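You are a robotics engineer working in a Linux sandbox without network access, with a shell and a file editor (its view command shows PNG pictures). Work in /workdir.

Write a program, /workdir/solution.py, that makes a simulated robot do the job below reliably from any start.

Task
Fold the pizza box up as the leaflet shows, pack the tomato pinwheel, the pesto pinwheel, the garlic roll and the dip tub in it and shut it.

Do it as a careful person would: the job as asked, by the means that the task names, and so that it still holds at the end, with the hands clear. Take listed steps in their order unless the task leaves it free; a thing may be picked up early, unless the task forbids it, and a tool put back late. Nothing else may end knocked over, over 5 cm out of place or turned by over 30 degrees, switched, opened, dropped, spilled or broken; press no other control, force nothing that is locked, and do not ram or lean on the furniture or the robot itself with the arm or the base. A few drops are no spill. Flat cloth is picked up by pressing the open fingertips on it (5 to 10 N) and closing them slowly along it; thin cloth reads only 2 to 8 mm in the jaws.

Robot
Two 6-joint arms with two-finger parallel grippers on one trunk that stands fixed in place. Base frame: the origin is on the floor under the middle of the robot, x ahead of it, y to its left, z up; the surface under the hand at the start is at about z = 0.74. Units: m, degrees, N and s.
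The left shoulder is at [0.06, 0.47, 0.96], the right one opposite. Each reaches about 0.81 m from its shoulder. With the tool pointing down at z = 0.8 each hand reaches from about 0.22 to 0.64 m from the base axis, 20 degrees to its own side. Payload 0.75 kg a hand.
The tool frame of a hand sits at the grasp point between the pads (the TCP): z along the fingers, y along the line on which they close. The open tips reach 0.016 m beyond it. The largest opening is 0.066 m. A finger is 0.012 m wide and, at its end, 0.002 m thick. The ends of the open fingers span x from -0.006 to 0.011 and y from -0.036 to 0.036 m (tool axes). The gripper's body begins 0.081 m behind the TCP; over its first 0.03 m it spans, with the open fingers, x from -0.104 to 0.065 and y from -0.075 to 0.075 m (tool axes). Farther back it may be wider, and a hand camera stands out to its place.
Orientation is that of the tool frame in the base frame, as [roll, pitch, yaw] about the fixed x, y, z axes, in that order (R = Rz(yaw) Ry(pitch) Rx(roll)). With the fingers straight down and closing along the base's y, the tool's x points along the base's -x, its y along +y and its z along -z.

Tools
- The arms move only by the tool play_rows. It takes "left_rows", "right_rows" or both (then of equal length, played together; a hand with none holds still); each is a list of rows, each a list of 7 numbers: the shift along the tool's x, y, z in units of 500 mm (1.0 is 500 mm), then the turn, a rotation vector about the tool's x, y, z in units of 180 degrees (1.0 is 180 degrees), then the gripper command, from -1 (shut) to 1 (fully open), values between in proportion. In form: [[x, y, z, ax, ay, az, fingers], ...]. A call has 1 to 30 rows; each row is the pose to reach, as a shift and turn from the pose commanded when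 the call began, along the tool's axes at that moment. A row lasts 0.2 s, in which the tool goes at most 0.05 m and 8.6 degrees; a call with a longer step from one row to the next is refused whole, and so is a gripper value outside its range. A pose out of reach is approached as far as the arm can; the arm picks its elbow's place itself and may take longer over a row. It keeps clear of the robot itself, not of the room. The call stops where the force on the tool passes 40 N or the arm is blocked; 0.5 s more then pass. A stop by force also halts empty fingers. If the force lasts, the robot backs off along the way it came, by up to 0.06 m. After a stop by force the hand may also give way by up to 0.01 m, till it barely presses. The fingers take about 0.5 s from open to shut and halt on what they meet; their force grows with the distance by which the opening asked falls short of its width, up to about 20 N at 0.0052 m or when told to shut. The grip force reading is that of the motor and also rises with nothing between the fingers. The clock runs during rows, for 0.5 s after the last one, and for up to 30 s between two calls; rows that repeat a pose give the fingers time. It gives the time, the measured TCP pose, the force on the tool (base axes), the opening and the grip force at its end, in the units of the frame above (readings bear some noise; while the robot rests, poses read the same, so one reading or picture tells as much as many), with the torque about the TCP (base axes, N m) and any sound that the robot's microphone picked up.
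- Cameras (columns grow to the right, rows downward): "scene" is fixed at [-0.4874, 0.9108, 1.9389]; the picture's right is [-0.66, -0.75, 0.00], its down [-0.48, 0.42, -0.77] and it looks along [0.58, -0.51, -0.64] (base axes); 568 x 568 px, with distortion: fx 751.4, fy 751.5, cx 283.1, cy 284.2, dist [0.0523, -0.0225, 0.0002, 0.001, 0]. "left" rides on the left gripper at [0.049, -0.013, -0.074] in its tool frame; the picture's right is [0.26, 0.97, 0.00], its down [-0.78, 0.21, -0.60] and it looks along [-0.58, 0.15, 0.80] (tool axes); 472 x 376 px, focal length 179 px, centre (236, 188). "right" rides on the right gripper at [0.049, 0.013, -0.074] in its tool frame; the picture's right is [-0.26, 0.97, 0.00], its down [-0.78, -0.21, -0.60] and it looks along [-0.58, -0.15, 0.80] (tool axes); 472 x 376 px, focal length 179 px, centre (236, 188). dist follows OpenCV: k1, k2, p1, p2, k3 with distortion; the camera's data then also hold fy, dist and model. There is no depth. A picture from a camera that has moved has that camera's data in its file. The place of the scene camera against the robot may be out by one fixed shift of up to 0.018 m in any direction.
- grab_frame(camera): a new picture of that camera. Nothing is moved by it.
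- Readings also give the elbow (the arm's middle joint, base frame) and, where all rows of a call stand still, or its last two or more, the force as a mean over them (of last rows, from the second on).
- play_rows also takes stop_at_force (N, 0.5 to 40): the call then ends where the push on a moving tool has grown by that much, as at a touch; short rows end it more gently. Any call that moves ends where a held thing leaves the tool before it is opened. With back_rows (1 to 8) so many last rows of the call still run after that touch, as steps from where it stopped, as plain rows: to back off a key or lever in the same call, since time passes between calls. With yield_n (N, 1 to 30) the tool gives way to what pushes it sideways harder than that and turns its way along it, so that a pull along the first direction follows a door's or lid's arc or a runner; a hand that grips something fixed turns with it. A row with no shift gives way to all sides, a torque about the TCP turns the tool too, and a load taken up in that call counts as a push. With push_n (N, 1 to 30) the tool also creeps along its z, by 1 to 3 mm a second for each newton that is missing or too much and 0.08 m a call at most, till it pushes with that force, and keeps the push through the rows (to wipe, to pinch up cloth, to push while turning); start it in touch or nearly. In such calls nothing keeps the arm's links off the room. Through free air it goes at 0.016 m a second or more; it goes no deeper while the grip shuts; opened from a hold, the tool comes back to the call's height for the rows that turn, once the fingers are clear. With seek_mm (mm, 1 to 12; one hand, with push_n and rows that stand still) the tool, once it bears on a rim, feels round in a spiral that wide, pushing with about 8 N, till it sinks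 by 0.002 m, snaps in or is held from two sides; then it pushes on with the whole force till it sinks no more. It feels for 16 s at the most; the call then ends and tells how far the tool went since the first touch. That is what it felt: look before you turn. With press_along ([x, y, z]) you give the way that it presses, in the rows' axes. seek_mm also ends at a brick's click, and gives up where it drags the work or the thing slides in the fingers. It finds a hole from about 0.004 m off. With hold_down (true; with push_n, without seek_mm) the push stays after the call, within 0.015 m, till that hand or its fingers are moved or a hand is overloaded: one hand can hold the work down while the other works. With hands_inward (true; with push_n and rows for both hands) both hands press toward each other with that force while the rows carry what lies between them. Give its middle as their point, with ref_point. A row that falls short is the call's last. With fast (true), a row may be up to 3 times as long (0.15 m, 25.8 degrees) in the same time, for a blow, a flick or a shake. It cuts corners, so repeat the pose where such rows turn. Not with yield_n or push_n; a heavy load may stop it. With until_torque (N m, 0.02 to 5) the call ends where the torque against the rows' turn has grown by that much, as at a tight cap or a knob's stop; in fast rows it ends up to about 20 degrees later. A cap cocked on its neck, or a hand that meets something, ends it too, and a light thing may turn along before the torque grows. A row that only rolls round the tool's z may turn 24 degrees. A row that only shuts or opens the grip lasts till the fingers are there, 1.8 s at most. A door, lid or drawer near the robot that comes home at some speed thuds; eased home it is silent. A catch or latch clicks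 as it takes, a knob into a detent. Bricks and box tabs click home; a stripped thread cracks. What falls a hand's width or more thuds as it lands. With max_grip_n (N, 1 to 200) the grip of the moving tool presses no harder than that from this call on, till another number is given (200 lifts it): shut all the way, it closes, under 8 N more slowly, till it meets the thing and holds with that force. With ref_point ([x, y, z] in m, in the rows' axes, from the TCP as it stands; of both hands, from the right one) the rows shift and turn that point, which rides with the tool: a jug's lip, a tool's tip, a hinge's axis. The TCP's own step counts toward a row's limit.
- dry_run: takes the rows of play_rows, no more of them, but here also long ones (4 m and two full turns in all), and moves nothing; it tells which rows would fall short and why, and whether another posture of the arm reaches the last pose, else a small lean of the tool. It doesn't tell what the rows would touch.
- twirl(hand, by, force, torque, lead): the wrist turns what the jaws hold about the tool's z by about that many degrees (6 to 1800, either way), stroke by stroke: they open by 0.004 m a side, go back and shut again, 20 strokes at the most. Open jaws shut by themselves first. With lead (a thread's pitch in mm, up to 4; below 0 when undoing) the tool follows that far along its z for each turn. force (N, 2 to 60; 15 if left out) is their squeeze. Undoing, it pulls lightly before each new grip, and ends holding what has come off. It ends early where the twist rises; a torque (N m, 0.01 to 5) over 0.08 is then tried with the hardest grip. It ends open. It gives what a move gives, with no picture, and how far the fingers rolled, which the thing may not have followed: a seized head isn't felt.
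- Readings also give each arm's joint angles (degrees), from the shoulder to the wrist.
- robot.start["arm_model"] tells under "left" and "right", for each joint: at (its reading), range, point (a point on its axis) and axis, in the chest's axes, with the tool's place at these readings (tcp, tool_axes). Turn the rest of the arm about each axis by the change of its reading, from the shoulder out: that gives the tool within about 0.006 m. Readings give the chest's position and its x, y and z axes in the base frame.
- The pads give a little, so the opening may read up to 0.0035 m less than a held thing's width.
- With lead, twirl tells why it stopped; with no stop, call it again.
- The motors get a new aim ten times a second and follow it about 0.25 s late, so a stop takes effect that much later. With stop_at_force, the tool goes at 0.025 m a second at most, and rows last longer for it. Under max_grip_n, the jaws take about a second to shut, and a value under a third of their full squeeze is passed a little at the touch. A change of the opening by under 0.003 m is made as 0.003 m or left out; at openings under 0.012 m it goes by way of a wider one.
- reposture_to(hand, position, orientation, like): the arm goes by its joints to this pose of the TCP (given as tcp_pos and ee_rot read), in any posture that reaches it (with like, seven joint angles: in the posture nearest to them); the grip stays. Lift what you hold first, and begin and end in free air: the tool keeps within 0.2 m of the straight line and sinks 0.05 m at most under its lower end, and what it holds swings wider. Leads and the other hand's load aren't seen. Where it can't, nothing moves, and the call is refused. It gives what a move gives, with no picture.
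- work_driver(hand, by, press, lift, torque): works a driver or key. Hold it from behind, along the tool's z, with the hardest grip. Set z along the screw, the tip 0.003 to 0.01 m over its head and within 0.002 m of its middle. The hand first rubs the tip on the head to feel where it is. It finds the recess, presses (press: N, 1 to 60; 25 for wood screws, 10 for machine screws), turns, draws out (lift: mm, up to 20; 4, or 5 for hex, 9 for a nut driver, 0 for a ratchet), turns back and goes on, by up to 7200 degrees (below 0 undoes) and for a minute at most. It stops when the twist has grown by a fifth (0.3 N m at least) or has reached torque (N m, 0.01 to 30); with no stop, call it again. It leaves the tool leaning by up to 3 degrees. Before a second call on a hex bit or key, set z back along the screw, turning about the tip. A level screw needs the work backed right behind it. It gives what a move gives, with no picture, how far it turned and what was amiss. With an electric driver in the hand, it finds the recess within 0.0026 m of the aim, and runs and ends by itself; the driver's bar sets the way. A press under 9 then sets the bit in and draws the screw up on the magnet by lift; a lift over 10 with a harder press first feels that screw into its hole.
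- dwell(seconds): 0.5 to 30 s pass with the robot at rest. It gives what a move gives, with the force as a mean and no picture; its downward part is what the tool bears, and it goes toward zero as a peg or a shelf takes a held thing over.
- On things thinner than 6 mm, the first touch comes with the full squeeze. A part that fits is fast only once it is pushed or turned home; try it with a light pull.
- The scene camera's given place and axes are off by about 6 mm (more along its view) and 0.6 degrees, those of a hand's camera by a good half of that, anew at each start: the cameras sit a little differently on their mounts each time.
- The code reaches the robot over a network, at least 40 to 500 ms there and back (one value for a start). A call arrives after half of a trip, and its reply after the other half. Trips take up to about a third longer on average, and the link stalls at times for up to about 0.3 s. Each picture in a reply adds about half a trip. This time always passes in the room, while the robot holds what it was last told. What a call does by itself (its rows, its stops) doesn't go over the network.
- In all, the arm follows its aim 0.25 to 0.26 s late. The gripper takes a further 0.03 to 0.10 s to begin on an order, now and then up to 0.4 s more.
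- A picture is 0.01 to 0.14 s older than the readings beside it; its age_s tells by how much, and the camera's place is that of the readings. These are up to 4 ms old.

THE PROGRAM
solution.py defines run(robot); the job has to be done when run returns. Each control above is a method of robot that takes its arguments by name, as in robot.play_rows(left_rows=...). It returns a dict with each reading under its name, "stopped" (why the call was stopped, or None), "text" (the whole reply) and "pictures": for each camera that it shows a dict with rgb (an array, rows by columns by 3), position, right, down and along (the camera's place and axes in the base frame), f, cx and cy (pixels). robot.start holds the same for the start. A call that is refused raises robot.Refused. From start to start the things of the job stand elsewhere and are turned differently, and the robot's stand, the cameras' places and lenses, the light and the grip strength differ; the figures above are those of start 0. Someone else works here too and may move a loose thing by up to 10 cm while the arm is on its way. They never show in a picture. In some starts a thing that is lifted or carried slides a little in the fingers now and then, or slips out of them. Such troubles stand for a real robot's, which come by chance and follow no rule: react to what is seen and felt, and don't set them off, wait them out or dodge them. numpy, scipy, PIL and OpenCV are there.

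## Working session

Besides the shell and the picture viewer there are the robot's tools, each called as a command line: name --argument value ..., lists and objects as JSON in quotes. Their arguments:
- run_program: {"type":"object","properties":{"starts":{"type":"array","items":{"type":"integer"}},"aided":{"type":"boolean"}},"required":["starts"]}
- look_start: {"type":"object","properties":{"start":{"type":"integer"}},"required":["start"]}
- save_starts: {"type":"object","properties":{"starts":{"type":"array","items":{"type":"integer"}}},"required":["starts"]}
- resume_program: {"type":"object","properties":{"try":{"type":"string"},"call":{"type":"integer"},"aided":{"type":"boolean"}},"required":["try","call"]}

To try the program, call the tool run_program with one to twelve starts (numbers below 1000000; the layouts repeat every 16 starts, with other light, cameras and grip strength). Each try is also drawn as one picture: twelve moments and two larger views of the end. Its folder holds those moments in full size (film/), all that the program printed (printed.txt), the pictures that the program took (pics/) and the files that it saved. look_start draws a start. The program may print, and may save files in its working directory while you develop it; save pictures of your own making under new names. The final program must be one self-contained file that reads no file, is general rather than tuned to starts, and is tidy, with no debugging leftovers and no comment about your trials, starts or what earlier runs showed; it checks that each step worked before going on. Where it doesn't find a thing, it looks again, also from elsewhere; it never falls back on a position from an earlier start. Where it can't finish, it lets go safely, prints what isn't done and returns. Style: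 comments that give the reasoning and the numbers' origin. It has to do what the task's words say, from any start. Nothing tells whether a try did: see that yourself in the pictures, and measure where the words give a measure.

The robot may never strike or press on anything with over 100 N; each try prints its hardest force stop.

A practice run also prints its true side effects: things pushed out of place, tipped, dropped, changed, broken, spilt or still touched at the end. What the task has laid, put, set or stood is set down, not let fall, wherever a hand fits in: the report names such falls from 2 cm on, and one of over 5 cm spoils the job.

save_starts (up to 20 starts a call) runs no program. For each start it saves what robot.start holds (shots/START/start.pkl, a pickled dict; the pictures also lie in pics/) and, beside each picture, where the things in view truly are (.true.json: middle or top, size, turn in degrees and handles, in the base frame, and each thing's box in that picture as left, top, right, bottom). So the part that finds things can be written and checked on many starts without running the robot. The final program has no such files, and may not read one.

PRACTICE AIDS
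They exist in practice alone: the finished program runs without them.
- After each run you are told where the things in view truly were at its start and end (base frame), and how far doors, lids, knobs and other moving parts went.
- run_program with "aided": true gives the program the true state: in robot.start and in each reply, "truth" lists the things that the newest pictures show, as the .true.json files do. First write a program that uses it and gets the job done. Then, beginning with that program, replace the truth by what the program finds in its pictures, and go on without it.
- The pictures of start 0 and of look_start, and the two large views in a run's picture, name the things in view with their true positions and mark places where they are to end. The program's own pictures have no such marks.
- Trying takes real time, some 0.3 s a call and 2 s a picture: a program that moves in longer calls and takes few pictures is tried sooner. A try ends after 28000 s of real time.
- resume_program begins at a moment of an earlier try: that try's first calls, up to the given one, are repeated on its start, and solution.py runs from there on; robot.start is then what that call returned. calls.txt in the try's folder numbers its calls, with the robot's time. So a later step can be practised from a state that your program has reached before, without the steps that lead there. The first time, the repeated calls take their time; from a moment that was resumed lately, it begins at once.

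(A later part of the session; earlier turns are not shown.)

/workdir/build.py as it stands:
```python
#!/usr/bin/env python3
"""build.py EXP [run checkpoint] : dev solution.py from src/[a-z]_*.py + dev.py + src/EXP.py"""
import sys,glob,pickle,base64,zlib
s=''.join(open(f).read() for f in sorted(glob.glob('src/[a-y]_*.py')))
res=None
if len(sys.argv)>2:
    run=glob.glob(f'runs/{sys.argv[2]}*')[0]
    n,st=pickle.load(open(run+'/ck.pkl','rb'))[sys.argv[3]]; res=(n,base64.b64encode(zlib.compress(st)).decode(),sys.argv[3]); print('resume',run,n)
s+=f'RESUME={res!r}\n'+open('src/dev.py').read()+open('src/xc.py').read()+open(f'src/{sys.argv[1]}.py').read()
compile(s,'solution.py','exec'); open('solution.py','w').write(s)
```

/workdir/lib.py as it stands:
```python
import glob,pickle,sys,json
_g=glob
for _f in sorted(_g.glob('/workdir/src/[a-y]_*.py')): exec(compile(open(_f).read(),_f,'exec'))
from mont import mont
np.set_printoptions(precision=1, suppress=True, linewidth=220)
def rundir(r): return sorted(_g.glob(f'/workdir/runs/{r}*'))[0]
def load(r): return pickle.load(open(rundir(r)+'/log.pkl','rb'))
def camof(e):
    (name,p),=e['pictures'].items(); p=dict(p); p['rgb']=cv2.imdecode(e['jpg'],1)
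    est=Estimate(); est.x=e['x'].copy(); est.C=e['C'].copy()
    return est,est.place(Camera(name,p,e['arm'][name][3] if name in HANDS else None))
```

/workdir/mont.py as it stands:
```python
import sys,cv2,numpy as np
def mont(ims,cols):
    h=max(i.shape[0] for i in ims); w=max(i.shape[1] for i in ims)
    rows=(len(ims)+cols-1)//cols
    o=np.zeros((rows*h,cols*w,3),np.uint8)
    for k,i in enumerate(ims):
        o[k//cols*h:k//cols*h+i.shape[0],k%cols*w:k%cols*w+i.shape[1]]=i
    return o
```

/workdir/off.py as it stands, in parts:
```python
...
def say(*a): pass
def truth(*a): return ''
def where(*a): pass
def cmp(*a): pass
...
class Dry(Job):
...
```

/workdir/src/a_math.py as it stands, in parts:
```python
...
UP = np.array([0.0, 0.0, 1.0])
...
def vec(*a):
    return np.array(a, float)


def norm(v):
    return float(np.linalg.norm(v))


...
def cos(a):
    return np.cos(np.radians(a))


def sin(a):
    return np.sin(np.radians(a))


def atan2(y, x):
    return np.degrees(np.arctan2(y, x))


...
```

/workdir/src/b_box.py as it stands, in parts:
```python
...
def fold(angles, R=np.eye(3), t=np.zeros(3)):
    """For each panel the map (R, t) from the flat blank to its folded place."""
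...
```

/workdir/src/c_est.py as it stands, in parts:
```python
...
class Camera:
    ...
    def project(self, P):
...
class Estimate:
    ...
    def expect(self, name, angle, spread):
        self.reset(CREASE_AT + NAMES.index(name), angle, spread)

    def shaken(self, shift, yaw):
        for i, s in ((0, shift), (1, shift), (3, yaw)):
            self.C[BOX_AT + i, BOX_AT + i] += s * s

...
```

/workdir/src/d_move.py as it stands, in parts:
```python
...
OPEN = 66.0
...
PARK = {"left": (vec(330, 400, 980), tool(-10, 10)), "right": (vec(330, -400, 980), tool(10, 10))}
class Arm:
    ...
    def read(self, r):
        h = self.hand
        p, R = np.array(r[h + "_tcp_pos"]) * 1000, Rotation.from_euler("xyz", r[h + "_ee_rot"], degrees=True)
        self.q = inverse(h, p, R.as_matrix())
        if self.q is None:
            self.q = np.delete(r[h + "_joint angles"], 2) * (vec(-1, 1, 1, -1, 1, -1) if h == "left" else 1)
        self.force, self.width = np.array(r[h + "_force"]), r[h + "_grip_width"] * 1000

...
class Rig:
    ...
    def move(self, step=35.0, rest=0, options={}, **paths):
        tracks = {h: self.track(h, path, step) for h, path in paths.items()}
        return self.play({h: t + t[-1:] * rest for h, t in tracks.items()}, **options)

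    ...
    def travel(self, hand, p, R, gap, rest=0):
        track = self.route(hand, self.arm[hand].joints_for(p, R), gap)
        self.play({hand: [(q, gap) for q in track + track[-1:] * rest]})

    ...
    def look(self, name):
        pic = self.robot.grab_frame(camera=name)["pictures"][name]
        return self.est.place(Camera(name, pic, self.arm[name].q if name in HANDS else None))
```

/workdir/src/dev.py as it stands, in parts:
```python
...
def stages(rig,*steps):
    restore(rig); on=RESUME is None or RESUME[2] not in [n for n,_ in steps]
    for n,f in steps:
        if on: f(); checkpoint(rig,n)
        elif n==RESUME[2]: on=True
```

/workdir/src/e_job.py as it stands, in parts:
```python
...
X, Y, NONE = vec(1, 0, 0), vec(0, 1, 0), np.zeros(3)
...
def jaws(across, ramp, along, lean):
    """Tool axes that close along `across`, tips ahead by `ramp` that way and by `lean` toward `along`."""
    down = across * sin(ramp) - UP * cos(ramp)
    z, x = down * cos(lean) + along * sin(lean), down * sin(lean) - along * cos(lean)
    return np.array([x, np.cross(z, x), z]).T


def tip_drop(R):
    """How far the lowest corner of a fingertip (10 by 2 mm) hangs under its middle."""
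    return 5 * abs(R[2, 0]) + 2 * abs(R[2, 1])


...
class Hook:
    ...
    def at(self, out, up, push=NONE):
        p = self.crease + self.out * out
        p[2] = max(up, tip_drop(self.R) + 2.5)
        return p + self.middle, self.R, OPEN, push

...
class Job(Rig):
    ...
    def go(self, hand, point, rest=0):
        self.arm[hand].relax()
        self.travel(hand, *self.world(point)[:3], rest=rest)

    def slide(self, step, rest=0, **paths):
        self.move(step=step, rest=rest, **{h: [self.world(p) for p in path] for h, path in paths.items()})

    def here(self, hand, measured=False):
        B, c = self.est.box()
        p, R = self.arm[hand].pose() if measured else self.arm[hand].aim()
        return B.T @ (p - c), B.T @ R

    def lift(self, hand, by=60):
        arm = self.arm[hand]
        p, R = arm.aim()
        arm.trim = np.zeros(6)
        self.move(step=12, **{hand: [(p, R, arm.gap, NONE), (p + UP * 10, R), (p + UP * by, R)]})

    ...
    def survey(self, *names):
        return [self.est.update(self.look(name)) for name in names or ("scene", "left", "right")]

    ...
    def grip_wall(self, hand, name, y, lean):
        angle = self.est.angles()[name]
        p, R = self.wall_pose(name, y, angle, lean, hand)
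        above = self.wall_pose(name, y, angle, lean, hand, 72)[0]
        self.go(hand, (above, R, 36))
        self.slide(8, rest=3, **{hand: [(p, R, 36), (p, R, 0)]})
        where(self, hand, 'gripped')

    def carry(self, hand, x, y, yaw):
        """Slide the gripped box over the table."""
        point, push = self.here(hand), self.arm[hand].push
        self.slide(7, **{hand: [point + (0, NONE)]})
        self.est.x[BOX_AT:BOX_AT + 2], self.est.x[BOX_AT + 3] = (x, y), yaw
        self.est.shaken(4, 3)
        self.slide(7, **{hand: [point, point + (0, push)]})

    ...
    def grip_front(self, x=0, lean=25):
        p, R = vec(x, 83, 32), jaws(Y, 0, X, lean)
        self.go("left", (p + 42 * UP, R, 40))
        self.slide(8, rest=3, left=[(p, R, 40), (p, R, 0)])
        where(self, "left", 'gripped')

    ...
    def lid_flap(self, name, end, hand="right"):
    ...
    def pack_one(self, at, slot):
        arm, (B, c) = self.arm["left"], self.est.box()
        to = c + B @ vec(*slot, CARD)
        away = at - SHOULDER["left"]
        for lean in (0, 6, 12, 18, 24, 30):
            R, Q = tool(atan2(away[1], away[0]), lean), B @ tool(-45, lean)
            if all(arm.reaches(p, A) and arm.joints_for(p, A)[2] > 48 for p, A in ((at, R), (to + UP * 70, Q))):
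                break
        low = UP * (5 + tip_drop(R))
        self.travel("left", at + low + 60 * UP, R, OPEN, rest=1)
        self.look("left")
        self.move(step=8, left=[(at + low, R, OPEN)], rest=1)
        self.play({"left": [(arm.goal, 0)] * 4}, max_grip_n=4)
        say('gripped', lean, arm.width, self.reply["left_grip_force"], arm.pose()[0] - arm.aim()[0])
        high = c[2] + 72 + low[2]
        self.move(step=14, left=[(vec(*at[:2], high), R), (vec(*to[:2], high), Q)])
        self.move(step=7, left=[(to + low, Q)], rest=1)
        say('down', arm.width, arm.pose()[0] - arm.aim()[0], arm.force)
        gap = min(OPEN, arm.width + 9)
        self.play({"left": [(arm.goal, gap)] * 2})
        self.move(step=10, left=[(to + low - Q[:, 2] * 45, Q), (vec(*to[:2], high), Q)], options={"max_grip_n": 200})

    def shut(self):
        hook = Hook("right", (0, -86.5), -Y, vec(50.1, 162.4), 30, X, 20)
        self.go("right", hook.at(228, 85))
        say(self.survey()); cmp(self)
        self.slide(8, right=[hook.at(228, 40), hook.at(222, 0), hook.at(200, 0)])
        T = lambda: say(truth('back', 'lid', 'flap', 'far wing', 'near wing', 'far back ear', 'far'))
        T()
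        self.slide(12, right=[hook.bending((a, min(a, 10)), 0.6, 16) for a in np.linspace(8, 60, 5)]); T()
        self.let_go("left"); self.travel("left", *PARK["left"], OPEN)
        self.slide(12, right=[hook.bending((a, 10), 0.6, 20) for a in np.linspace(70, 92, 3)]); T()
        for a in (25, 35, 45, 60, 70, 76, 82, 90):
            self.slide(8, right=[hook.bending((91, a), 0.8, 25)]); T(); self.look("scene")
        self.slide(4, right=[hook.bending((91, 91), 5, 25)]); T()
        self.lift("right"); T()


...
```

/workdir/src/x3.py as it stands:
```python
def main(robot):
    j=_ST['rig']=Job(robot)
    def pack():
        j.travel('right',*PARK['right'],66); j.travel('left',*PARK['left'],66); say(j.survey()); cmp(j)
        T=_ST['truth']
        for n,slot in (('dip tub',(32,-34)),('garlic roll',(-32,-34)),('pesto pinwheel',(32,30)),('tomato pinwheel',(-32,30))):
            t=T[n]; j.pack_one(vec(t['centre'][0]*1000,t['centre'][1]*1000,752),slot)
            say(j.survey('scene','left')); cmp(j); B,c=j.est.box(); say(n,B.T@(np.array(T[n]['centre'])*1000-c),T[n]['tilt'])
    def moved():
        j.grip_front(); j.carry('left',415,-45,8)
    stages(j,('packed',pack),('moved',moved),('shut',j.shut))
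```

```bash
cd /workdir; cat $(ls -d runs/* | tail -1)/log.txt | grep -v -e stance | sed 's/front=89[^b]*back=/back=/' | cut -c1-170
```

```text
[262] [(54, 65), (0, 4), (25, 29)]
[262]    est [424.9  58.4 -13.4] err [ 1.9 -0.6 -0.4] back=7/6 flap=97/95 far=87/89 far front ear=90/90 far back ear=90/85 far wing=90/95 near=89/89 near front ear=90/90 
[266] gripped 12 26.8 4.8 [ 10.4 -11.4  22.8]
[268] down 0.0 [-1.7 -0.2 -1.4] [ 2.  -0.9  2.2]
[272] [(49, 58), (51, 76)]
[272]    est [424.8  58.5 -13.4] err [ 1.8 -0.5 -0.4] back=7/6 flap=98/95 far=87/89 far front ear=90/90 far back ear=90/85 far wing=90/95 near=89/89 near front ear=90/90 
[272] dip tub [ 36.  277.4  27.4] 0
[276] gripped 0 41.9 0.1 [-1.3  2.7 -4.8]
[278] down 43.9 [-2.   1.4 -2.2] [-0.1 -0.1  2.8]
[282] [(38, 58), (62, 77)]
[282]    est [424.8  58.5 -13.4] err [ 1.8 -0.5 -0.4] back=6/6 flap=97/95 far=87/89 far front ear=90/90 far back ear=90/85 far wing=92/95 near=89/89 near front ear=90/90 
[282] garlic roll [-31.2 -36.7  18.4] 0
[286] gripped 0 51.7 5.3 [-0.3  0.8 -2.7]
[288] down 51.7 [-0.6  0.2 -2.2] [ 3.2 -0.2  3.1]
[292] [(22, 59), (6, 10)]
[292]    est [424.9  58.5 -13.4] err [-1.1 -1.5 -0.4] back=6/6 flap=97/95 far=87/89 far front ear=90/90 far back ear=90/85 far wing=92/95 near=89/89 near front ear=90/90 
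[292] pesto pinwheel [34.5 28.2 15.4] 0
[296] gripped 0 51.7 5.0 [-1.2  2.8 -1.6]
[298] down 51.7 [-0.7 -0.2 -1.5] [1.4 0.2 5.7]
[302] [(33, 51), (53, 54)]
[302]    est [425.   58.6 -13.4] err [ 1.  -2.4 -0.4] back=6/6 flap=97/95 far=87/89 far front ear=90/90 far back ear=90/85 far wing=92/95 near=89/89 near front ear=90/90 
[302] tomato pinwheel [-33.1  26.5  15.4] 0
[302] == checkpoint packed call 302 t 665.1
[304] gripped left tip [-0.3 85.  29.5] off [-0.3  2.  -2.5] F [-1.5  1.2  6.5] w 8.5 rows 12
[306] == checkpoint moved call 306 t 677.3
[310] [(60, 70), (14, 33), (102, 108)]
[310]    est [416.7 -45.8   7.5] err [ 2.7 -0.8 -0.5] back=6/7 flap=97/95 far=87/89 far front ear=90/90 far back ear=90/85 far wing=92/95 near=89/89 near front ear=90/90 
[311] back=7(old) lid=-2 flap=95 far wing=95 near wing=94 far back ear=85(old) far=89 box [414. -46. 742.] 8.0 tilt 0
[312] back=7(old) lid=12 flap=95 far wing=95 near wing=94 far back ear=85(old) far=89 box [414. -46. 742.] 8.0 tilt 0
[315] back=51 lid=7 flap=95 far wing=95 near wing=94 far back ear=87 far=89 box [399.  76. 750.] 9.0 tilt 6
[316] back=51 lid=7 flap=95 far wing=95 near wing=94 far back ear=87 far=89 box [393. 116. 745.] 8.0 tilt 2
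[318] back=54 lid=8 flap=95 far wing=95 near wing=94 far back ear=87 far=89 box [391. 128. 741.] 8.0 tilt 0
[320] back=56 lid=8 flap=95 far wing=95 near wing=94 far back ear=87 far=89 box [391. 129. 741.] 7.0 tilt 0
[322] back=58 lid=8 flap=95 far wing=95 near wing=94 far back ear=87 far=89 box [390. 132. 741.] 7.0 tilt 0
[324] back=47 lid=8 flap=98 far wing=95 near wing=94 far back ear=87 far=89 box [392. 179. 741.] 4.0 tilt 0
[326] back=37 lid=10 flap=103 far wing=95 near wing=94 far back ear=87 far=89 box [393. 194. 741.] 4.0 tilt 0
[328] back=30 lid=9 flap=103 far wing=95 near wing=96 far back ear=87 far=89 box [393. 218. 743.] 4.0 tilt 1
[330] back=26 lid=3 flap=100 far wing=95 near wing=96 far back ear=87 far=89 box [392. 241. 741.] 3.0 tilt 0
[332] back=23 lid=2 flap=102 far wing=95 near wing=95 far back ear=87 far=89 box [392. 245. 741.] 2.0 tilt 0
[333] back=36 lid=3 flap=95 far wing=95 near wing=94 far back ear=87 far=89 box [392. 245. 741.] 2.0 tilt 0
[333] == checkpoint shut call 333 t 714.5
```

```bash
cd /workdir; python3 - <<'E'
s=open('src/e_job.py').read()
a=s.index('    def shut(self)'); b=s.index('FX = 42')
s=s[:a]+'''    def on_lid(self, back, lid, reach, force, lean=45):
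        """Both open fingertips on the lid's outside, `reach` from its hinge."""
        R, t = fold({"back": back, "lid": lid})["lid"]
        A = jaws(X, 0, Y, lean)
        return R @ vec(0, -136.6 - reach, -5 * abs(R[:, 2] @ A[:, 0])) + t, A, 50, R[:, 2] * force

    def shut(self):
        T = lambda: say(truth('back', 'lid', 'flap', 'far wing', 'near wing', 'far back ear', 'far'))
        R = jaws(X, 0, Y, 45)
        low = tip_drop(R) + 2.5
        self.go("right", (vec(0, -325, 60), R, 50))
        say(self.survey()); cmp(self)
        self.slide(8, right=[(vec(0, -315, low), R), (vec(0, -290, low), R)]); T()
        self.slide(12, right=[self.on_lid(a, min(a - 5, 10), 148, 0.6) for a in np.linspace(10, 60, 6)]); T()
        self.slide(12, right=[self.on_lid(a, 10, d, 0.8) for a, d in ((70, 135), (80, 118), (91, 100))]); T()
        for a in (25, 35, 45, 55, 65, 70, 76, 82, 90):
            self.slide(8, right=[self.on_lid(91, a, 100, 1.2, 45 - a / 6)]); T(); self.look("scene")
            if a == 55:
                p, R = self.here("left")
                self.slide(8, left=[(p, R, 0, NONE), (p, R, 16), (p - R[:, 2] * 70, R)]); T()
        self.slide(4, right=[self.on_lid(91, 91, 100, 5, 30)]); T()
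        self.lift("right"); T()


'''+s[b:]
open('src/e_job.py','w').write(s)
s=open('src/x3.py').read()
s=s.replace("j.grip_front(); j.carry('left',415,-45,8)","j.grip_wall('left','far',45,45); j.carry('left',395,-35,5)")
open('src/x3.py','w').write(s)
E
cat > t1.py <<'E'
from off import *
A=dict(front=90,top=80,inner=99,far=89,near=89,far_front_ear=90,near_front_ear=90,far_back_ear=90,near_back_ear=90,far_wing=94,near_wing=94,flap=94)
Dry.look=lambda s,n:None
j=Dry(425,55,-12,**A); j.quiet=1;j.grip_wall('left','far',45,45); j.carry('left',395,-35,5); j.shut()
E
OMP_NUM_THREADS=1 python3 t1.py; ./build.py x3 036 packed
cat > t2.py <<'E'
from lib import *
L=load('036'); ims=[]
for e in L:
    if e['fn']=='grab_frame' and 'left' in e['pictures'] and e['call'] in (264,274,284,294,272,302):
        est,c=camof(e); im=c.rgb[...,::-1].copy(); ims.append(im)
        for t in e['truth']:
            if 'pizza' not in t['name'] and 'board' not in t['name'] and 'size' in t and t['size'][0]<.06:
                a=np.linspace(0,360,24); P=np.array(t['centre'])*1000+np.c_[cos(a)*t['size'][0]*500,sin(a)*t['size'][0]*500,0*a+t['size'][2]*500]
                for u in c.project(P): cv2.circle(im,tuple(int(round(v)) for v in u),0,(0,255,0))
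cv2.imwrite('v/a.png',mont(ims,3))
E
python3 t2.py
```

```text
l grip_wall<<module> 12 [-26  57  63 -52  61 102] arm 461 food=11 body-box=7
l carry<<module> 2 [-26  57  63 -52  61 102] arm 467 food=11 body-box=7
l carry<<module> 14 [-37  49  78 -63  37  95] arm 391 food=12 body-box=7
l shut<<module> 11 [-32  39  89 -62  40  97] arm 73 body-box=7
resume runs/036_start13 302
```

View /workdir/v/a.png

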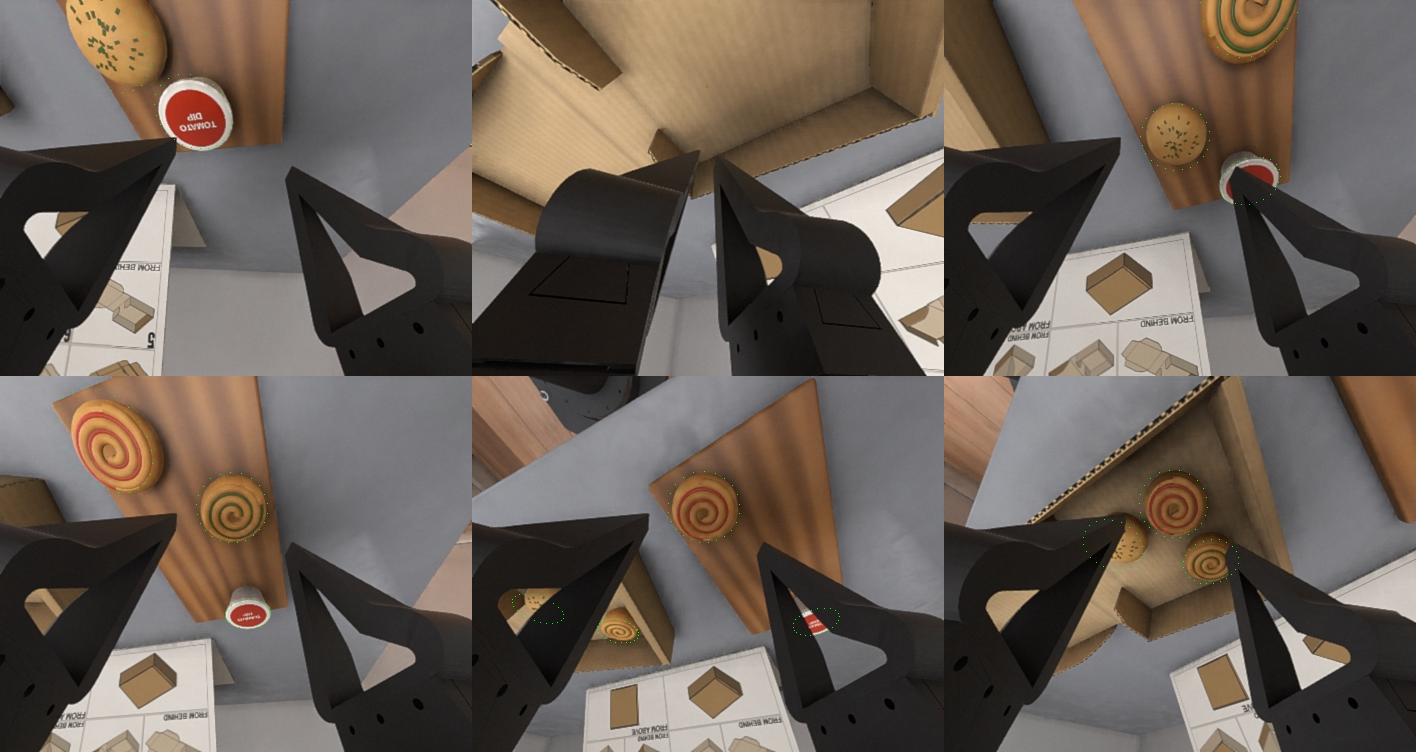

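resume_program --try "036_start13" --call 302 --aided true

```text
start 13: the program ran to its end; ended at 711 s after 32 calls; force stops 0; side effects: pizza box lid is still touched; picture: runs/037_start13/film.png
truly, at the start (base frame, m): pizza box middle [0.416, -0.017, 0.741], turned -172.0 degrees; tomato pinwheel middle [0.354, 0.251, 0.764], turned -53.0 degrees; pizza box inside top [0.416, -0.019, 0.743], turned -172.0 degrees; pesto pinwheel middle [0.406, 0.321, 0.764], turned 77.0 degrees; garlic roll middle [0.473, 0.264, 0.767], turned -83.0 degrees; dip tub middle [0.523, 0.335, 0.767], turned -83.0 degrees; serving board middle [0.437, 0.293, 0.746], turned -83.0 degrees; pizza box right side middle [0.31, -0.032, 0.741], turned to 0.0 degrees (shut 90.0, open 0.0); pizza box right front ear middle [0.294, 0.079, 0.741], turned to -0.0 degrees (shut 90.0, open 0.0); pizza box right back ear middle [0.327, -0.142, 0.741], turned to 0.0 degrees (shut 90.0, open 0.0); pizza box front wall middle [0.399, 0.094, 0.741], turned to -0.0 degrees (shut 90.0, open 0.0); pizza box back wall middle [0.432, -0.127, 0.741], turned to -0.0 degrees (shut 90.0, open 0.0); pizza box wall top middle [0.395, 0.122, 0.741], turned to -0.0 degrees (shut 90.0, open 0.0); pizza box inner wall middle [0.391, 0.149, 0.741], turned to 0.0 degrees (shut 90.0, open 0.0); pizza box right lid wing middle [0.353, -0.25, 0.741], turned to 0.0 degrees (shut 90.0, open 0.0); pizza box left side middle [0.521, -0.001, 0.741], turned to 0.0 degrees (shut 90.0, open 0.0)
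truly, at the end (base frame, m): pizza box middle [0.399, -0.013, 0.741], turned -176.0 degrees; tomato pinwheel middle [0.367, 0.01, 0.755], turned -59.0 degrees; pesto pinwheel middle [0.434, 0.015, 0.755], turned 58.0 degrees; garlic roll middle [0.373, -0.053, 0.758], turned -99.0 degrees; dip tub middle [0.524, 0.32, 0.767], turned -83.0 degrees; pizza box lid middle [0.4, -0.036, 0.836], turned to 62.2 degrees (shut 90.0, open 0.0); pizza box lid flap middle [0.395, 0.043, 0.864], turned to 89.9 degrees (shut 90.0, open 0.0); pizza box right lid wing middle [0.324, -0.027, 0.822], turned to 94.1 degrees (shut 90.0, open 0.0); pizza box wall top middle [0.393, 0.071, 0.792], turned to 79.7 degrees (shut 90.0, open 0.0); pizza box left lid wing middle [0.474, -0.017, 0.822], turned to 94.9 degrees (shut 90.0, open 0.0); pizza box inner wall middle [0.393, 0.067, 0.768], turned to 99.4 degrees (shut 90.0, open 0.0); pizza box front wall middle [0.393, 0.074, 0.767], turned to 89.5 degrees (shut 90.0, open 0.0); pizza box left side middle [0.481, -0.007, 0.767], turned to 88.6 degrees (shut 90.0, open 0.0); pizza box right side middle [0.317, -0.018, 0.767], turned to 88.7 degrees (shut 90.0, open 0.0); pizza box back wall middle [0.404, -0.102, 0.767], turned to 84.5 degrees (shut 90.0, open 0.0); pizza box right back ear middle [0.35, -0.099, 0.767], turned to 90.4 degrees (shut 90.0, open 0.0)
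truly, parts that move: pizza box right side turns from 90 (shut) to 0 (open) degrees: 0 at the start, 0 to 88.7 on the way, 88.7 at the end; pizza box right front ear turns from 90 (shut) to 0 (open) degrees: -0 at the start, -0 to 89.6 on the way, 89.6 at the end; pizza box right back ear turns from 90 (shut) to 0 (open) degrees: 0 at the start, 0 to 92.6 on the way, 90.4 at the end; pizza box front wall turns from 90 (shut) to 0 (open) degrees: -0 at the start, -0 to 89.5 on the way, 89.5 at the end; pizza box back wall turns from 90 (shut) to 0 (open) degrees: -0 at the start, -0 to 90.5 on the way, 84.5 at the end; pizza box wall top turns from 90 (shut) to 0 (open) degrees: -0 at the start, -0 to 79.7 on the way, 79.7 at the end; pizza box inner wall turns from 90 (shut) to 0 (open) degrees: 0 at the start, 0 to 99.8 on the way, 99.4 at the end; pizza box right lid wing turns from 90 (shut) to 0 (open) degrees: 0 at the start, 0 to 94.2 on the way, 94.1 at the end
```

```bash
cd /workdir; cat $(ls -d runs/* | tail -1)/log.txt | grep -v -e stance | sed 's/front=89[^b]*back=/back=/' | cut -c1-170
```

```text
[304] gripped left tip [83.2 43.8 33. ] off [ 0.1 -1.2  1.6] F [ 1.  -0.4  6.9] w 2.0 rows 12
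[306] == checkpoint moved call 306 t 677.6
[310] [(57, 65), (7, 23), (48, 85)]
[310]    est [395.6 -31.    4.3] err [ 2.6 -3.  -0.7] back=6/6 flap=97/95 far=87/89 far back ear=90/85 far wing=92/95 near=89/89 near front ear=90/90 near back ear=93/91 
[311] back=6(old) lid=-2 flap=95 far wing=95 near wing=94 far back ear=85 far=89 box [394. -28. 742.] 4.0 tilt 0
[312] back=6(old) lid=13 flap=95 far wing=95 near wing=94 far back ear=87 far=89 box [394. -27. 743.] 4.0 tilt 0
[313] back=90 lid=10 flap=95 far wing=95 near wing=94 far back ear=90 far=89 box [394. -27. 743.] 4.0 tilt 0
[314] back=90 lid=24 flap=95 far wing=95 near wing=94 far back ear=90 far=89 box [394. -27. 743.] 4.0 tilt 0
[316] back=90 lid=35 flap=95 far wing=95 near wing=94 far back ear=90 far=88 box [394. -27. 743.] 4.0 tilt 0
[318] back=90 lid=45 flap=95 far wing=95 near wing=94 far back ear=90 far=88 box [394. -27. 743.] 4.0 tilt 0
[320] back=90 lid=56 flap=95 far wing=95 near wing=94 far back ear=90 far=88 box [394. -27. 743.] 5.0 tilt 0
[322] back=90 lid=55 flap=95 far wing=95 near wing=94 far back ear=90 far=88 box [394. -26. 741.] 5.0 tilt 0
[323] back=90(old) lid=65 flap=95 far wing=95 near wing=94 far back ear=90 far=88 box [394. -26. 741.] 5.0 tilt 0
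[325] back=90(old) lid=71 flap=95 far wing=95 near wing=94 far back ear=90 far=88 box [394. -26. 741.] 5.0 tilt 0
[327] back=90(old) lid=75 flap=95 far wing=95 near wing=94 far back ear=90 far=88 box [394. -25. 741.] 5.0 tilt 0
[329] back=90 lid=75 flap=95 far wing=95 near wing=94 far back ear=90 far=89 box [397. -18. 741.] 4.0 tilt 0
[331] back=90 lid=75 flap=95 far wing=95 near wing=94 far back ear=90 far=89 box [400. -14. 741.] 4.0 tilt 0
[333] back=90 lid=75 flap=95 far wing=95 near wing=94 far back ear=90 far=89 box [400. -13. 741.] 4.0 tilt 0
[334] back=85 lid=62 flap=90 far wing=95 near wing=94 far back ear=90 far=89 box [399. -13. 741.] 4.0 tilt 0
[334] == checkpoint shut call 334 t 710.9
```

```bash
cd /workdir; python3 - <<'E'
s=open('src/e_job.py').read()
a=s.index('        for a in (25, 35, 45, 55'); b=s.index('FX = 42')
s=s[:a]+'''        self.slide(8, right=[self.on_lid(91, a, 100 - a / 3, 1.3, 45 - a / 6) for a in (25, 40, 55)]); T()
        p, R = self.here("left")
        self.slide(8, left=[(p, R, 0, NONE), (p, R, 16), (p - R[:, 2] * 80, R)]); T()
        self.slide(8, right=[self.on_lid(91, 66, 78, 1.5, 35)]); T()
        self.est.expect("back", 90, 1); self.est.expect("lid", 66, 4); self.est.shaken(3, 2)

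    def on_corner(self, lid, flap, force=0.0, up=0):
        """One fingertip on the lid near its front edge, the other on the flap's outside."""
        panels = fold({"back": 90, "lid": lid, "flap": flap})
        (R, t), (Q, s) = panels["lid"], panels["flap"]
        upper, lower = R @ vec(0, -262, -1) + t, Q @ vec(0, -323, -1) + s
        d = upper - lower
        return (upper + lower) / 2 + UP * up, jaws(-Y, atan2(d[2], -d[1]), X, 0), norm(d), Q[:, 2] * force

    def tuck(self):
        T = lambda: say(truth('back', 'lid', 'flap', 'far wing', 'near wing'))
        p, R, gap, _ = self.on_corner(68, 45)
        self.go("left", (p + vec(0, 10, 35), R, gap))
        say(self.survey()); cmp(self)
        self.slide(6, left=[self.on_corner(69, 45)]); T()
        R = jaws(X, 0, Y, 30)
        self.lift("right", 20)
        self.slide(12, right=[(vec(0, -115, 90), R), (vec(0, -110, 32), R), (vec(0, -92.5, 32), R)]); T()
        for lid, flap in ((70, 85), (71, 112), (80, 112)):
            point = self.on_corner(lid, flap, 4)
            self.slide(3, rest=2, left=[point], right=[(vec(0, -92.5, 32), R, 50, 4 * Y)]); T()
            where(self, 'left'); where(self, 'right'); self.look("scene")
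        p, Q, gap, _ = point
        self.slide(6, left=[(p + vec(0, 8, 8), Q, gap, NONE), (p + UP * 50, Q)], right=[(vec(0, -92.5, 32), R, 50, NONE)]); T()
        self.look("scene")

    def press(self):
        T = lambda: say(truth('back', 'lid', 'flap', 'far wing', 'near wing'))
        R = jaws(X, 0, -Y, 20)
        self.go("left", (vec(0, 55, 110), R, 50))
        self.slide(5, rest=2, left=[(vec(0, 55, 55), R, 50, -3 * UP)]); T(); where(self, 'left')
        self.lift("left"); self.lift("right"); T()
        self.travel("left", *PARK["left"], OPEN); self.travel("right", *PARK["right"], OPEN)
        for k in range(3):
            self.robot.dwell(seconds=10); self.look("scene"); T()


'''+s[b:]
s=s.replace('''        self.look("left")
        self.move(step=8, left=[(at + low, R, OPEN)], rest=1)''','''        self.look("left")
        at[:2] = np.array(_ST['truth'][_ST['food']]['centre'][:2]) * 1000
        self.move(step=8, left=[(at + low + 45 * UP, R), (at + low, R, OPEN)], rest=1)''')
open('src/e_job.py','w').write(s)
s=open('src/x3.py').read()
s=s.replace("t=T[n];","t=T[n]; _ST['food']=n;").replace("stages(j,('packed',pack),('moved',moved),('shut',j.shut))","stages(j,('flap',lambda:j.lid_flap('flap',130)),('packed',pack),('moved',moved),('shut',j.shut),('tuck',j.tuck),('press',j.press))")
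open('src/x3.py','w').write(s)
E
cat > t1.py <<'E'
from off import *
A=dict(front=90,top=80,inner=99,far=89,near=89,far_front_ear=90,near_front_ear=90,far_back_ear=90,near_back_ear=90,far_wing=94,near_wing=94,flap=68)
Dry.look=lambda s,n:None
j=Dry(425,55,-12,**A); j.quiet=1;j.grip_wall('left','far',45,45); j.carry('left',395,-35,5); j.shut(); j.quiet=0; j.tuck()
E
OMP_NUM_THREADS=1 python3 t1.py; ./build.py x3 035 fw
```

```text
l grip_wall<<module> 12 [-26  57  63 -52  61 102] arm 461 food=11 body-box=7
l carry<<module> 2 [-26  57  63 -52  61 102] arm 467 food=11 body-box=7
l carry<<module> 14 [-37  49  78 -63  37  95] arm 391 food=12 body-box=7
r shut<<module> 11 [  -1   37  114   60   54 -144] arm 336 body-box=5
l shut<<module> 12 [-32  37  90 -61  41  97] arm 87 body-box=7
l tuck<<module> 23 [-54  48  46   2  89 -59] arm -34 arm=-34
l tuck<<module> 8 [-54  51  48   2  84 -59] arm -34 arm=-34
r lift<tuck 3 [ 41  31  92  43  43 -83] arm -13 arm=-13
r tuck<<module> 16 [ 34  34 102  46  38 -96] arm 8 arm=8
l tuck<<module> 12 [-51  41  70  -8  59 -52] arm 24
r tuck<<module> 4 [ 34  34 102  46  38 -96] arm 49
l tuck<<module> 9 [-49  38  79 -17  47 -45] arm 50
r tuck<<module> 4 [ 34  34 102  46  38 -96] arm 63
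l tuck<<module> 11 [-47  37  89 -33  35 -27] arm 64 body-box=2
r tuck<<module> 4 [ 34  34 102  46  38 -96] arm 85
l tuck<<module> 11 [-47  31  87 -29  41 -33] arm 84 body-box=2
r tuck<<module> 2 [ 34  34 102  46  38 -96] arm 84
resume runs/035_start13 242
```

resume_program --try "035_start13" --call 242 --aided true

```text
start 13: the program ran to its end; ended at 772 s after 100 calls; force stops 0; side effects: none; picture: runs/038_start13/film.png
truly, at the start (base frame, m): pizza box middle [0.416, -0.017, 0.741], turned -172.0 degrees; tomato pinwheel middle [0.354, 0.251, 0.764], turned -53.0 degrees; pizza box inside top [0.416, -0.019, 0.743], turned -172.0 degrees; pesto pinwheel middle [0.406, 0.321, 0.764], turned 77.0 degrees; garlic roll middle [0.473, 0.264, 0.767], turned -83.0 degrees; dip tub middle [0.523, 0.335, 0.767], turned -83.0 degrees; serving board middle [0.437, 0.293, 0.746], turned -83.0 degrees; pizza box right side middle [0.31, -0.032, 0.741], turned to 0.0 degrees (shut 90.0, open 0.0); pizza box right front ear middle [0.294, 0.079, 0.741], turned to -0.0 degrees (shut 90.0, open 0.0); pizza box right back ear middle [0.327, -0.142, 0.741], turned to 0.0 degrees (shut 90.0, open 0.0); pizza box front wall middle [0.399, 0.094, 0.741], turned to -0.0 degrees (shut 90.0, open 0.0); pizza box back wall middle [0.432, -0.127, 0.741], turned to -0.0 degrees (shut 90.0, open 0.0); pizza box wall top middle [0.395, 0.122, 0.741], turned to -0.0 degrees (shut 90.0, open 0.0); pizza box inner wall middle [0.391, 0.149, 0.741], turned to 0.0 degrees (shut 90.0, open 0.0); pizza box right lid wing middle [0.353, -0.25, 0.741], turned to 0.0 degrees (shut 90.0, open 0.0); pizza box left side middle [0.521, -0.001, 0.741], turned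 to 0.0 degrees (shut 90.0, open 0.0)
truly, at the end (base frame, m): pizza box middle [0.355, -0.025, 0.741], turned -175.0 degrees; tomato pinwheel middle [0.323, 0.001, 0.755], turned -57.0 degrees; pizza box inside top [0.355, -0.026, 0.743], turned -175.0 degrees; pesto pinwheel middle [0.389, 0.007, 0.755], turned 59.0 degrees; garlic roll middle [0.329, -0.066, 0.758], turned -95.0 degrees; dip tub middle [0.394, -0.063, 0.758], turned -107.0 degrees; serving board middle [0.437, 0.293, 0.746], turned -83.0 degrees; pizza box lid middle [0.362, -0.123, 0.86], turned to 52.7 degrees (shut 90.0, open 0.0); pizza box lid flap middle [0.36, -0.09, 0.954], turned to 28.5 degrees (shut 90.0, open 0.0); pizza box right lid wing middle [0.285, -0.109, 0.858], turned to 93.0 degrees (shut 90.0, open 0.0); pizza box left lid wing middle [0.436, -0.098, 0.858], turned to 93.8 degrees (shut 90.0, open 0.0); pizza box back wall middle [0.363, -0.127, 0.761], turned to 51.0 degrees (shut 90.0, open 0.0); pizza box right back ear middle [0.307, -0.112, 0.767], turned to 89.0 degrees (shut 90.0, open 0.0); pizza box left back ear middle [0.415, -0.104, 0.767], turned to 88.8 degrees (shut 90.0, open 0.0); pizza box wall top middle [0.348, 0.059, 0.792], turned to 79.5 degrees (shut 90.0, open 0.0); pizza box front wall middle [0.348, 0.062, 0.767], turned to 89.5 degrees (shut 90.0, open 0.0)
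truly, parts that move: pizza box right side turns from 90 (shut) to 0 (open) degrees: 0 at the start, 0 to 89.3 on the way, 89 at the end; pizza box right front ear turns from 90 (shut) to 0 (open) degrees: -0 at the start, -0.7 to 156 on the way, 89.6 at the end; pizza box right back ear turns from 90 (shut) to 0 (open) degrees: 0 at the start, 0 to 92.9 on the way, 89 at the end; pizza box front wall turns from 90 (shut) to 0 (open) degrees: -0 at the start, -0 to 90.6 on the way, 89.5 at the end; pizza box back wall turns from 90 (shut) to 0 (open) degrees: -0 at the start, -0.6 to 90.5 on the way, 51 at the end; pizza box wall top turns from 90 (shut) to 0 (open) degrees: -0 at the start, -0 to 90.1 on the way, 79.5 at the end; pizza box inner wall turns from 90 (shut) to 0 (open) degrees: 0 at the start, 0 to 104.6 on the way, 99.6 at the end; pizza box right lid wing turns from 90 (shut) to 0 (open) degrees: 0 at the start, 0 to 172 on the way, 93 at the end
```

```bash
cd /workdir; cat $(ls -d runs/* | tail -1)/log.txt | grep -v -e stance -e '\[(' | sed 's/front=89[^b]*back=/back=/; s/far=8.*near front ear=90.90//' | cut -c1-150
```

```text
[246]    est [425.1  57.  -13.3] err [ 2.1 -1.  -0.3] top=80/79 inner=99/100 back=5/6 far=87/89 far back ear=90/85 far wing=91/95 near=89/89 near back
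[247] under back=6 flap=1 box [423.  58. 741.] -13.0 tilt 0
[249] held back=6 flap=11 box [423.  58. 751.] -13.0 tilt 6
[251] settled right tip [  -2.  -265.2   45.8] off [-2.   1.7 -0.3] F [-5.  -7.   3.5] w 66.1 rows 2
[251] flap=98 box [422.  60. 751.] -13.0 tilt 6
[252] settled right tip [   0.6 -251.7   39.5] off [ 0.6 -0.3  0.4] F [-3.8 -6.   5.7] w 66.1 rows 9
[252] flap=131 box [422.  60. 751.] -13.0 tilt 6
[253] settled right tip [   0.5 -254.    40.2] off [ 0.5 -0.6 -0.4] F [ 3.3  1.9 -3.4] w 66.1 rows 9
[253] flap=126 box [422.  60. 751.] -13.0 tilt 6
[256] == checkpoint flap call 256 t 566.4
[261]    est [424.7  59.2 -13.3] err [ 1.7 -0.8 -0.3] back=7/7 flap=71/71 far=87/89 far front ear=90/90 far back ear=90/85 far wing=91/95 near=89/89 n
[265] gripped 12 46.6 6.4 [-0.4 -0.8 -2. ]
[267] down 46.4 [-2.5 -0.6 -1.3] [-4.8  4.7  5.8]
[271]    est [424.7  59.2 -13.3] err [ 1.7 -0.8 -0.3] back=7/7 flap=70/71 far=87/89 far front ear=90/90 far back ear=90/85 far wing=91/95 near=89/89 n
[271] dip tub [ 30.7 -37.1  18.4] 0
[275] gripped 0 42.1 1.4 [-1.1  4.1 -2.8]
[277] down 42.1 [-1.   0.5 -1.8] [ 2.7 -2.2  2.7]
[281]    est [424.6  59.1 -13.3] err [ 1.6 -0.9 -0.3] back=7/7 flap=70/71 far=87/89 far front ear=90/90 far back ear=90/85 far wing=91/95 near=89/89 n
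[281] garlic roll [-30.9 -37.2  18.4] 0
[285] gripped 0 52.0 3.0 [-0.8  2.  -2.5]
[287] down 52.0 [-0.5  0.7 -2. ] [ 0.5 -1.4  1.2]
[291]    est [424.8  59.2 -13.3] err [-0.2 -1.8 -0.3] back=7/7 flap=70/71 far=87/89 far front ear=90/90 far back ear=90/85 far wing=91/95 near=89/89 n
[291] pesto pinwheel [33.6 28.3 15.4] 0
[295] gripped 0 52.4 3.4 [-0.2  2.8 -3.1]
[297] down 52.4 [-0.6  0.4 -1.9] [ 0.4 -1.7  2. ]
[301]    est [424.7  59.3 -13.3] err [ 1.7 -1.7 -0.3] back=7/7 flap=70/71  near back ear=93/91 near wing=96/94
[301] tomato pinwheel [-32.8  26.9  15.4] 0
[301] == checkpoint packed call 301 t 660.5
[303] gripped left tip [83.4 43.4 33.3] off [ 0.3 -1.6  1.9] F [-10.8   1.3   6.9] w 2.0 rows 12
[305] == checkpoint moved call 305 t 672.5
[309]    est [395.9 -27.    3.8] err [ 1.9  2.  -0.2] back=6/6 flap=71/71  near back ear=93/91 near wing=96/94
[310] back=6(old) lid=-2 flap=71 far wing=95 near wing=94 far back ear=85 far=89 box [395. -26. 742.] 4.0 tilt 0
[311] back=6(old) lid=13 flap=71 far wing=95 near wing=94 far back ear=87 far=89 box [394. -27. 742.] 4.0 tilt 0
[312] back=90 lid=11 flap=71 far wing=95 near wing=94 far back ear=90 far=89 box [394. -27. 742.] 4.0 tilt 0
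[313] back=90 lid=57 flap=71 far wing=95 near wing=94 far back ear=90 far=89 box [394. -28. 742.] 4.0 tilt 0
[314] back=90 lid=57 flap=56 far wing=95 near wing=94 far back ear=90 far=89 box [393. -27. 741.] 4.0 tilt 0
[315] back=90 lid=68 flap=56 far wing=95 near wing=94 far back ear=90 far=89 box [393. -27. 741.] 4.0 tilt 0
[315] == checkpoint shut call 315 t 695.8
[319]    est [396.5 -26.3   4.2] err [ 28.5  -4.3 -20.8] back=90/86 lid=66/70 flap=70/56  near back ear=93/89 near wing=96/94
[320] back=86 lid=75 flap=64 far wing=95 near wing=94 box [368. -25. 741.] 25.0 tilt 0
[322] back=86 lid=75 flap=65 far wing=95(old) near wing=94 box [366. -24. 741.] 23.0 tilt 0
[323] back=86 lid=80 flap=66 far wing=95(old) near wing=94 box [347. -26. 741.] 7.0 tilt 0
[323]  left tip [ 1.3 52.2 92.6] off [ 1.3 -2.3  1. ] F [ 6.4 -7.5 -0.7] w 50.9 rows 12
[323]  right tip [ -1.5 -89.3  32.3] off [-1.5  3.2  0.4] F [-2.  -5.1  2.3] w 49.9 rows 12
[325] back=86 lid=80 flap=75 far wing=95(old) near wing=94 box [350. -29. 741.] 4.0 tilt 0
[325]  left tip [ 6.4 52.  92.7] off [6.4 2.2 5.1] F [5.5 2.  3. ] w 40.9 rows 9
[325]  right tip [  2.  -93.9  31.7] off [ 2.  -1.4 -0.3] F [-1.  -8.1  2.4] w 49.9 rows 9
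[327] back=86 lid=81 flap=74 far wing=95(old) near wing=93 box [353. -32. 741.] 4.0 tilt 0
[327]  left tip [10.7 50.3 95.9] off [10.7 -3.4 30.1] F [-0.1 13.  19.8] w 40.1 rows 11
[327]  right tip [  3.9 -97.4  30.6] off [ 3.9 -4.9 -1.4] F [ -0.7 -12.1   2.2] w 49.9 rows 11
[329] back=86 lid=69 flap=72 far wing=95(old) near wing=93 box [351. -29. 741.] 5.0 tilt 0
[330] == checkpoint tuck call 330 t 720.8
[332] back=88 lid=90 flap=4 far wing=95(old) near wing=93 box [354. -28. 741.] 3.0 tilt 0
[332]  left tip [-0.5 55.5 58.6] off [-0.5  0.5  3.6] F [-0.5  2.1 13.6] w 50.6 rows 15
[334] back=85 lid=72 flap=26 far wing=95(old) near wing=93 box [355. -25. 741.] 4.0 tilt 0
[338] back=51 lid=53 flap=28 far wing=94 near wing=93 box [355. -25. 741.] 5.0 tilt 0
[340] back=51 lid=53 flap=28 far wing=94 near wing=93 box [355. -25. 741.] 5.0 tilt 0
[342] back=51 lid=53 flap=28 far wing=94 near wing=93 box [355. -25. 741.] 5.0 tilt 0
[342] == checkpoint press call 342 t 740.1
```

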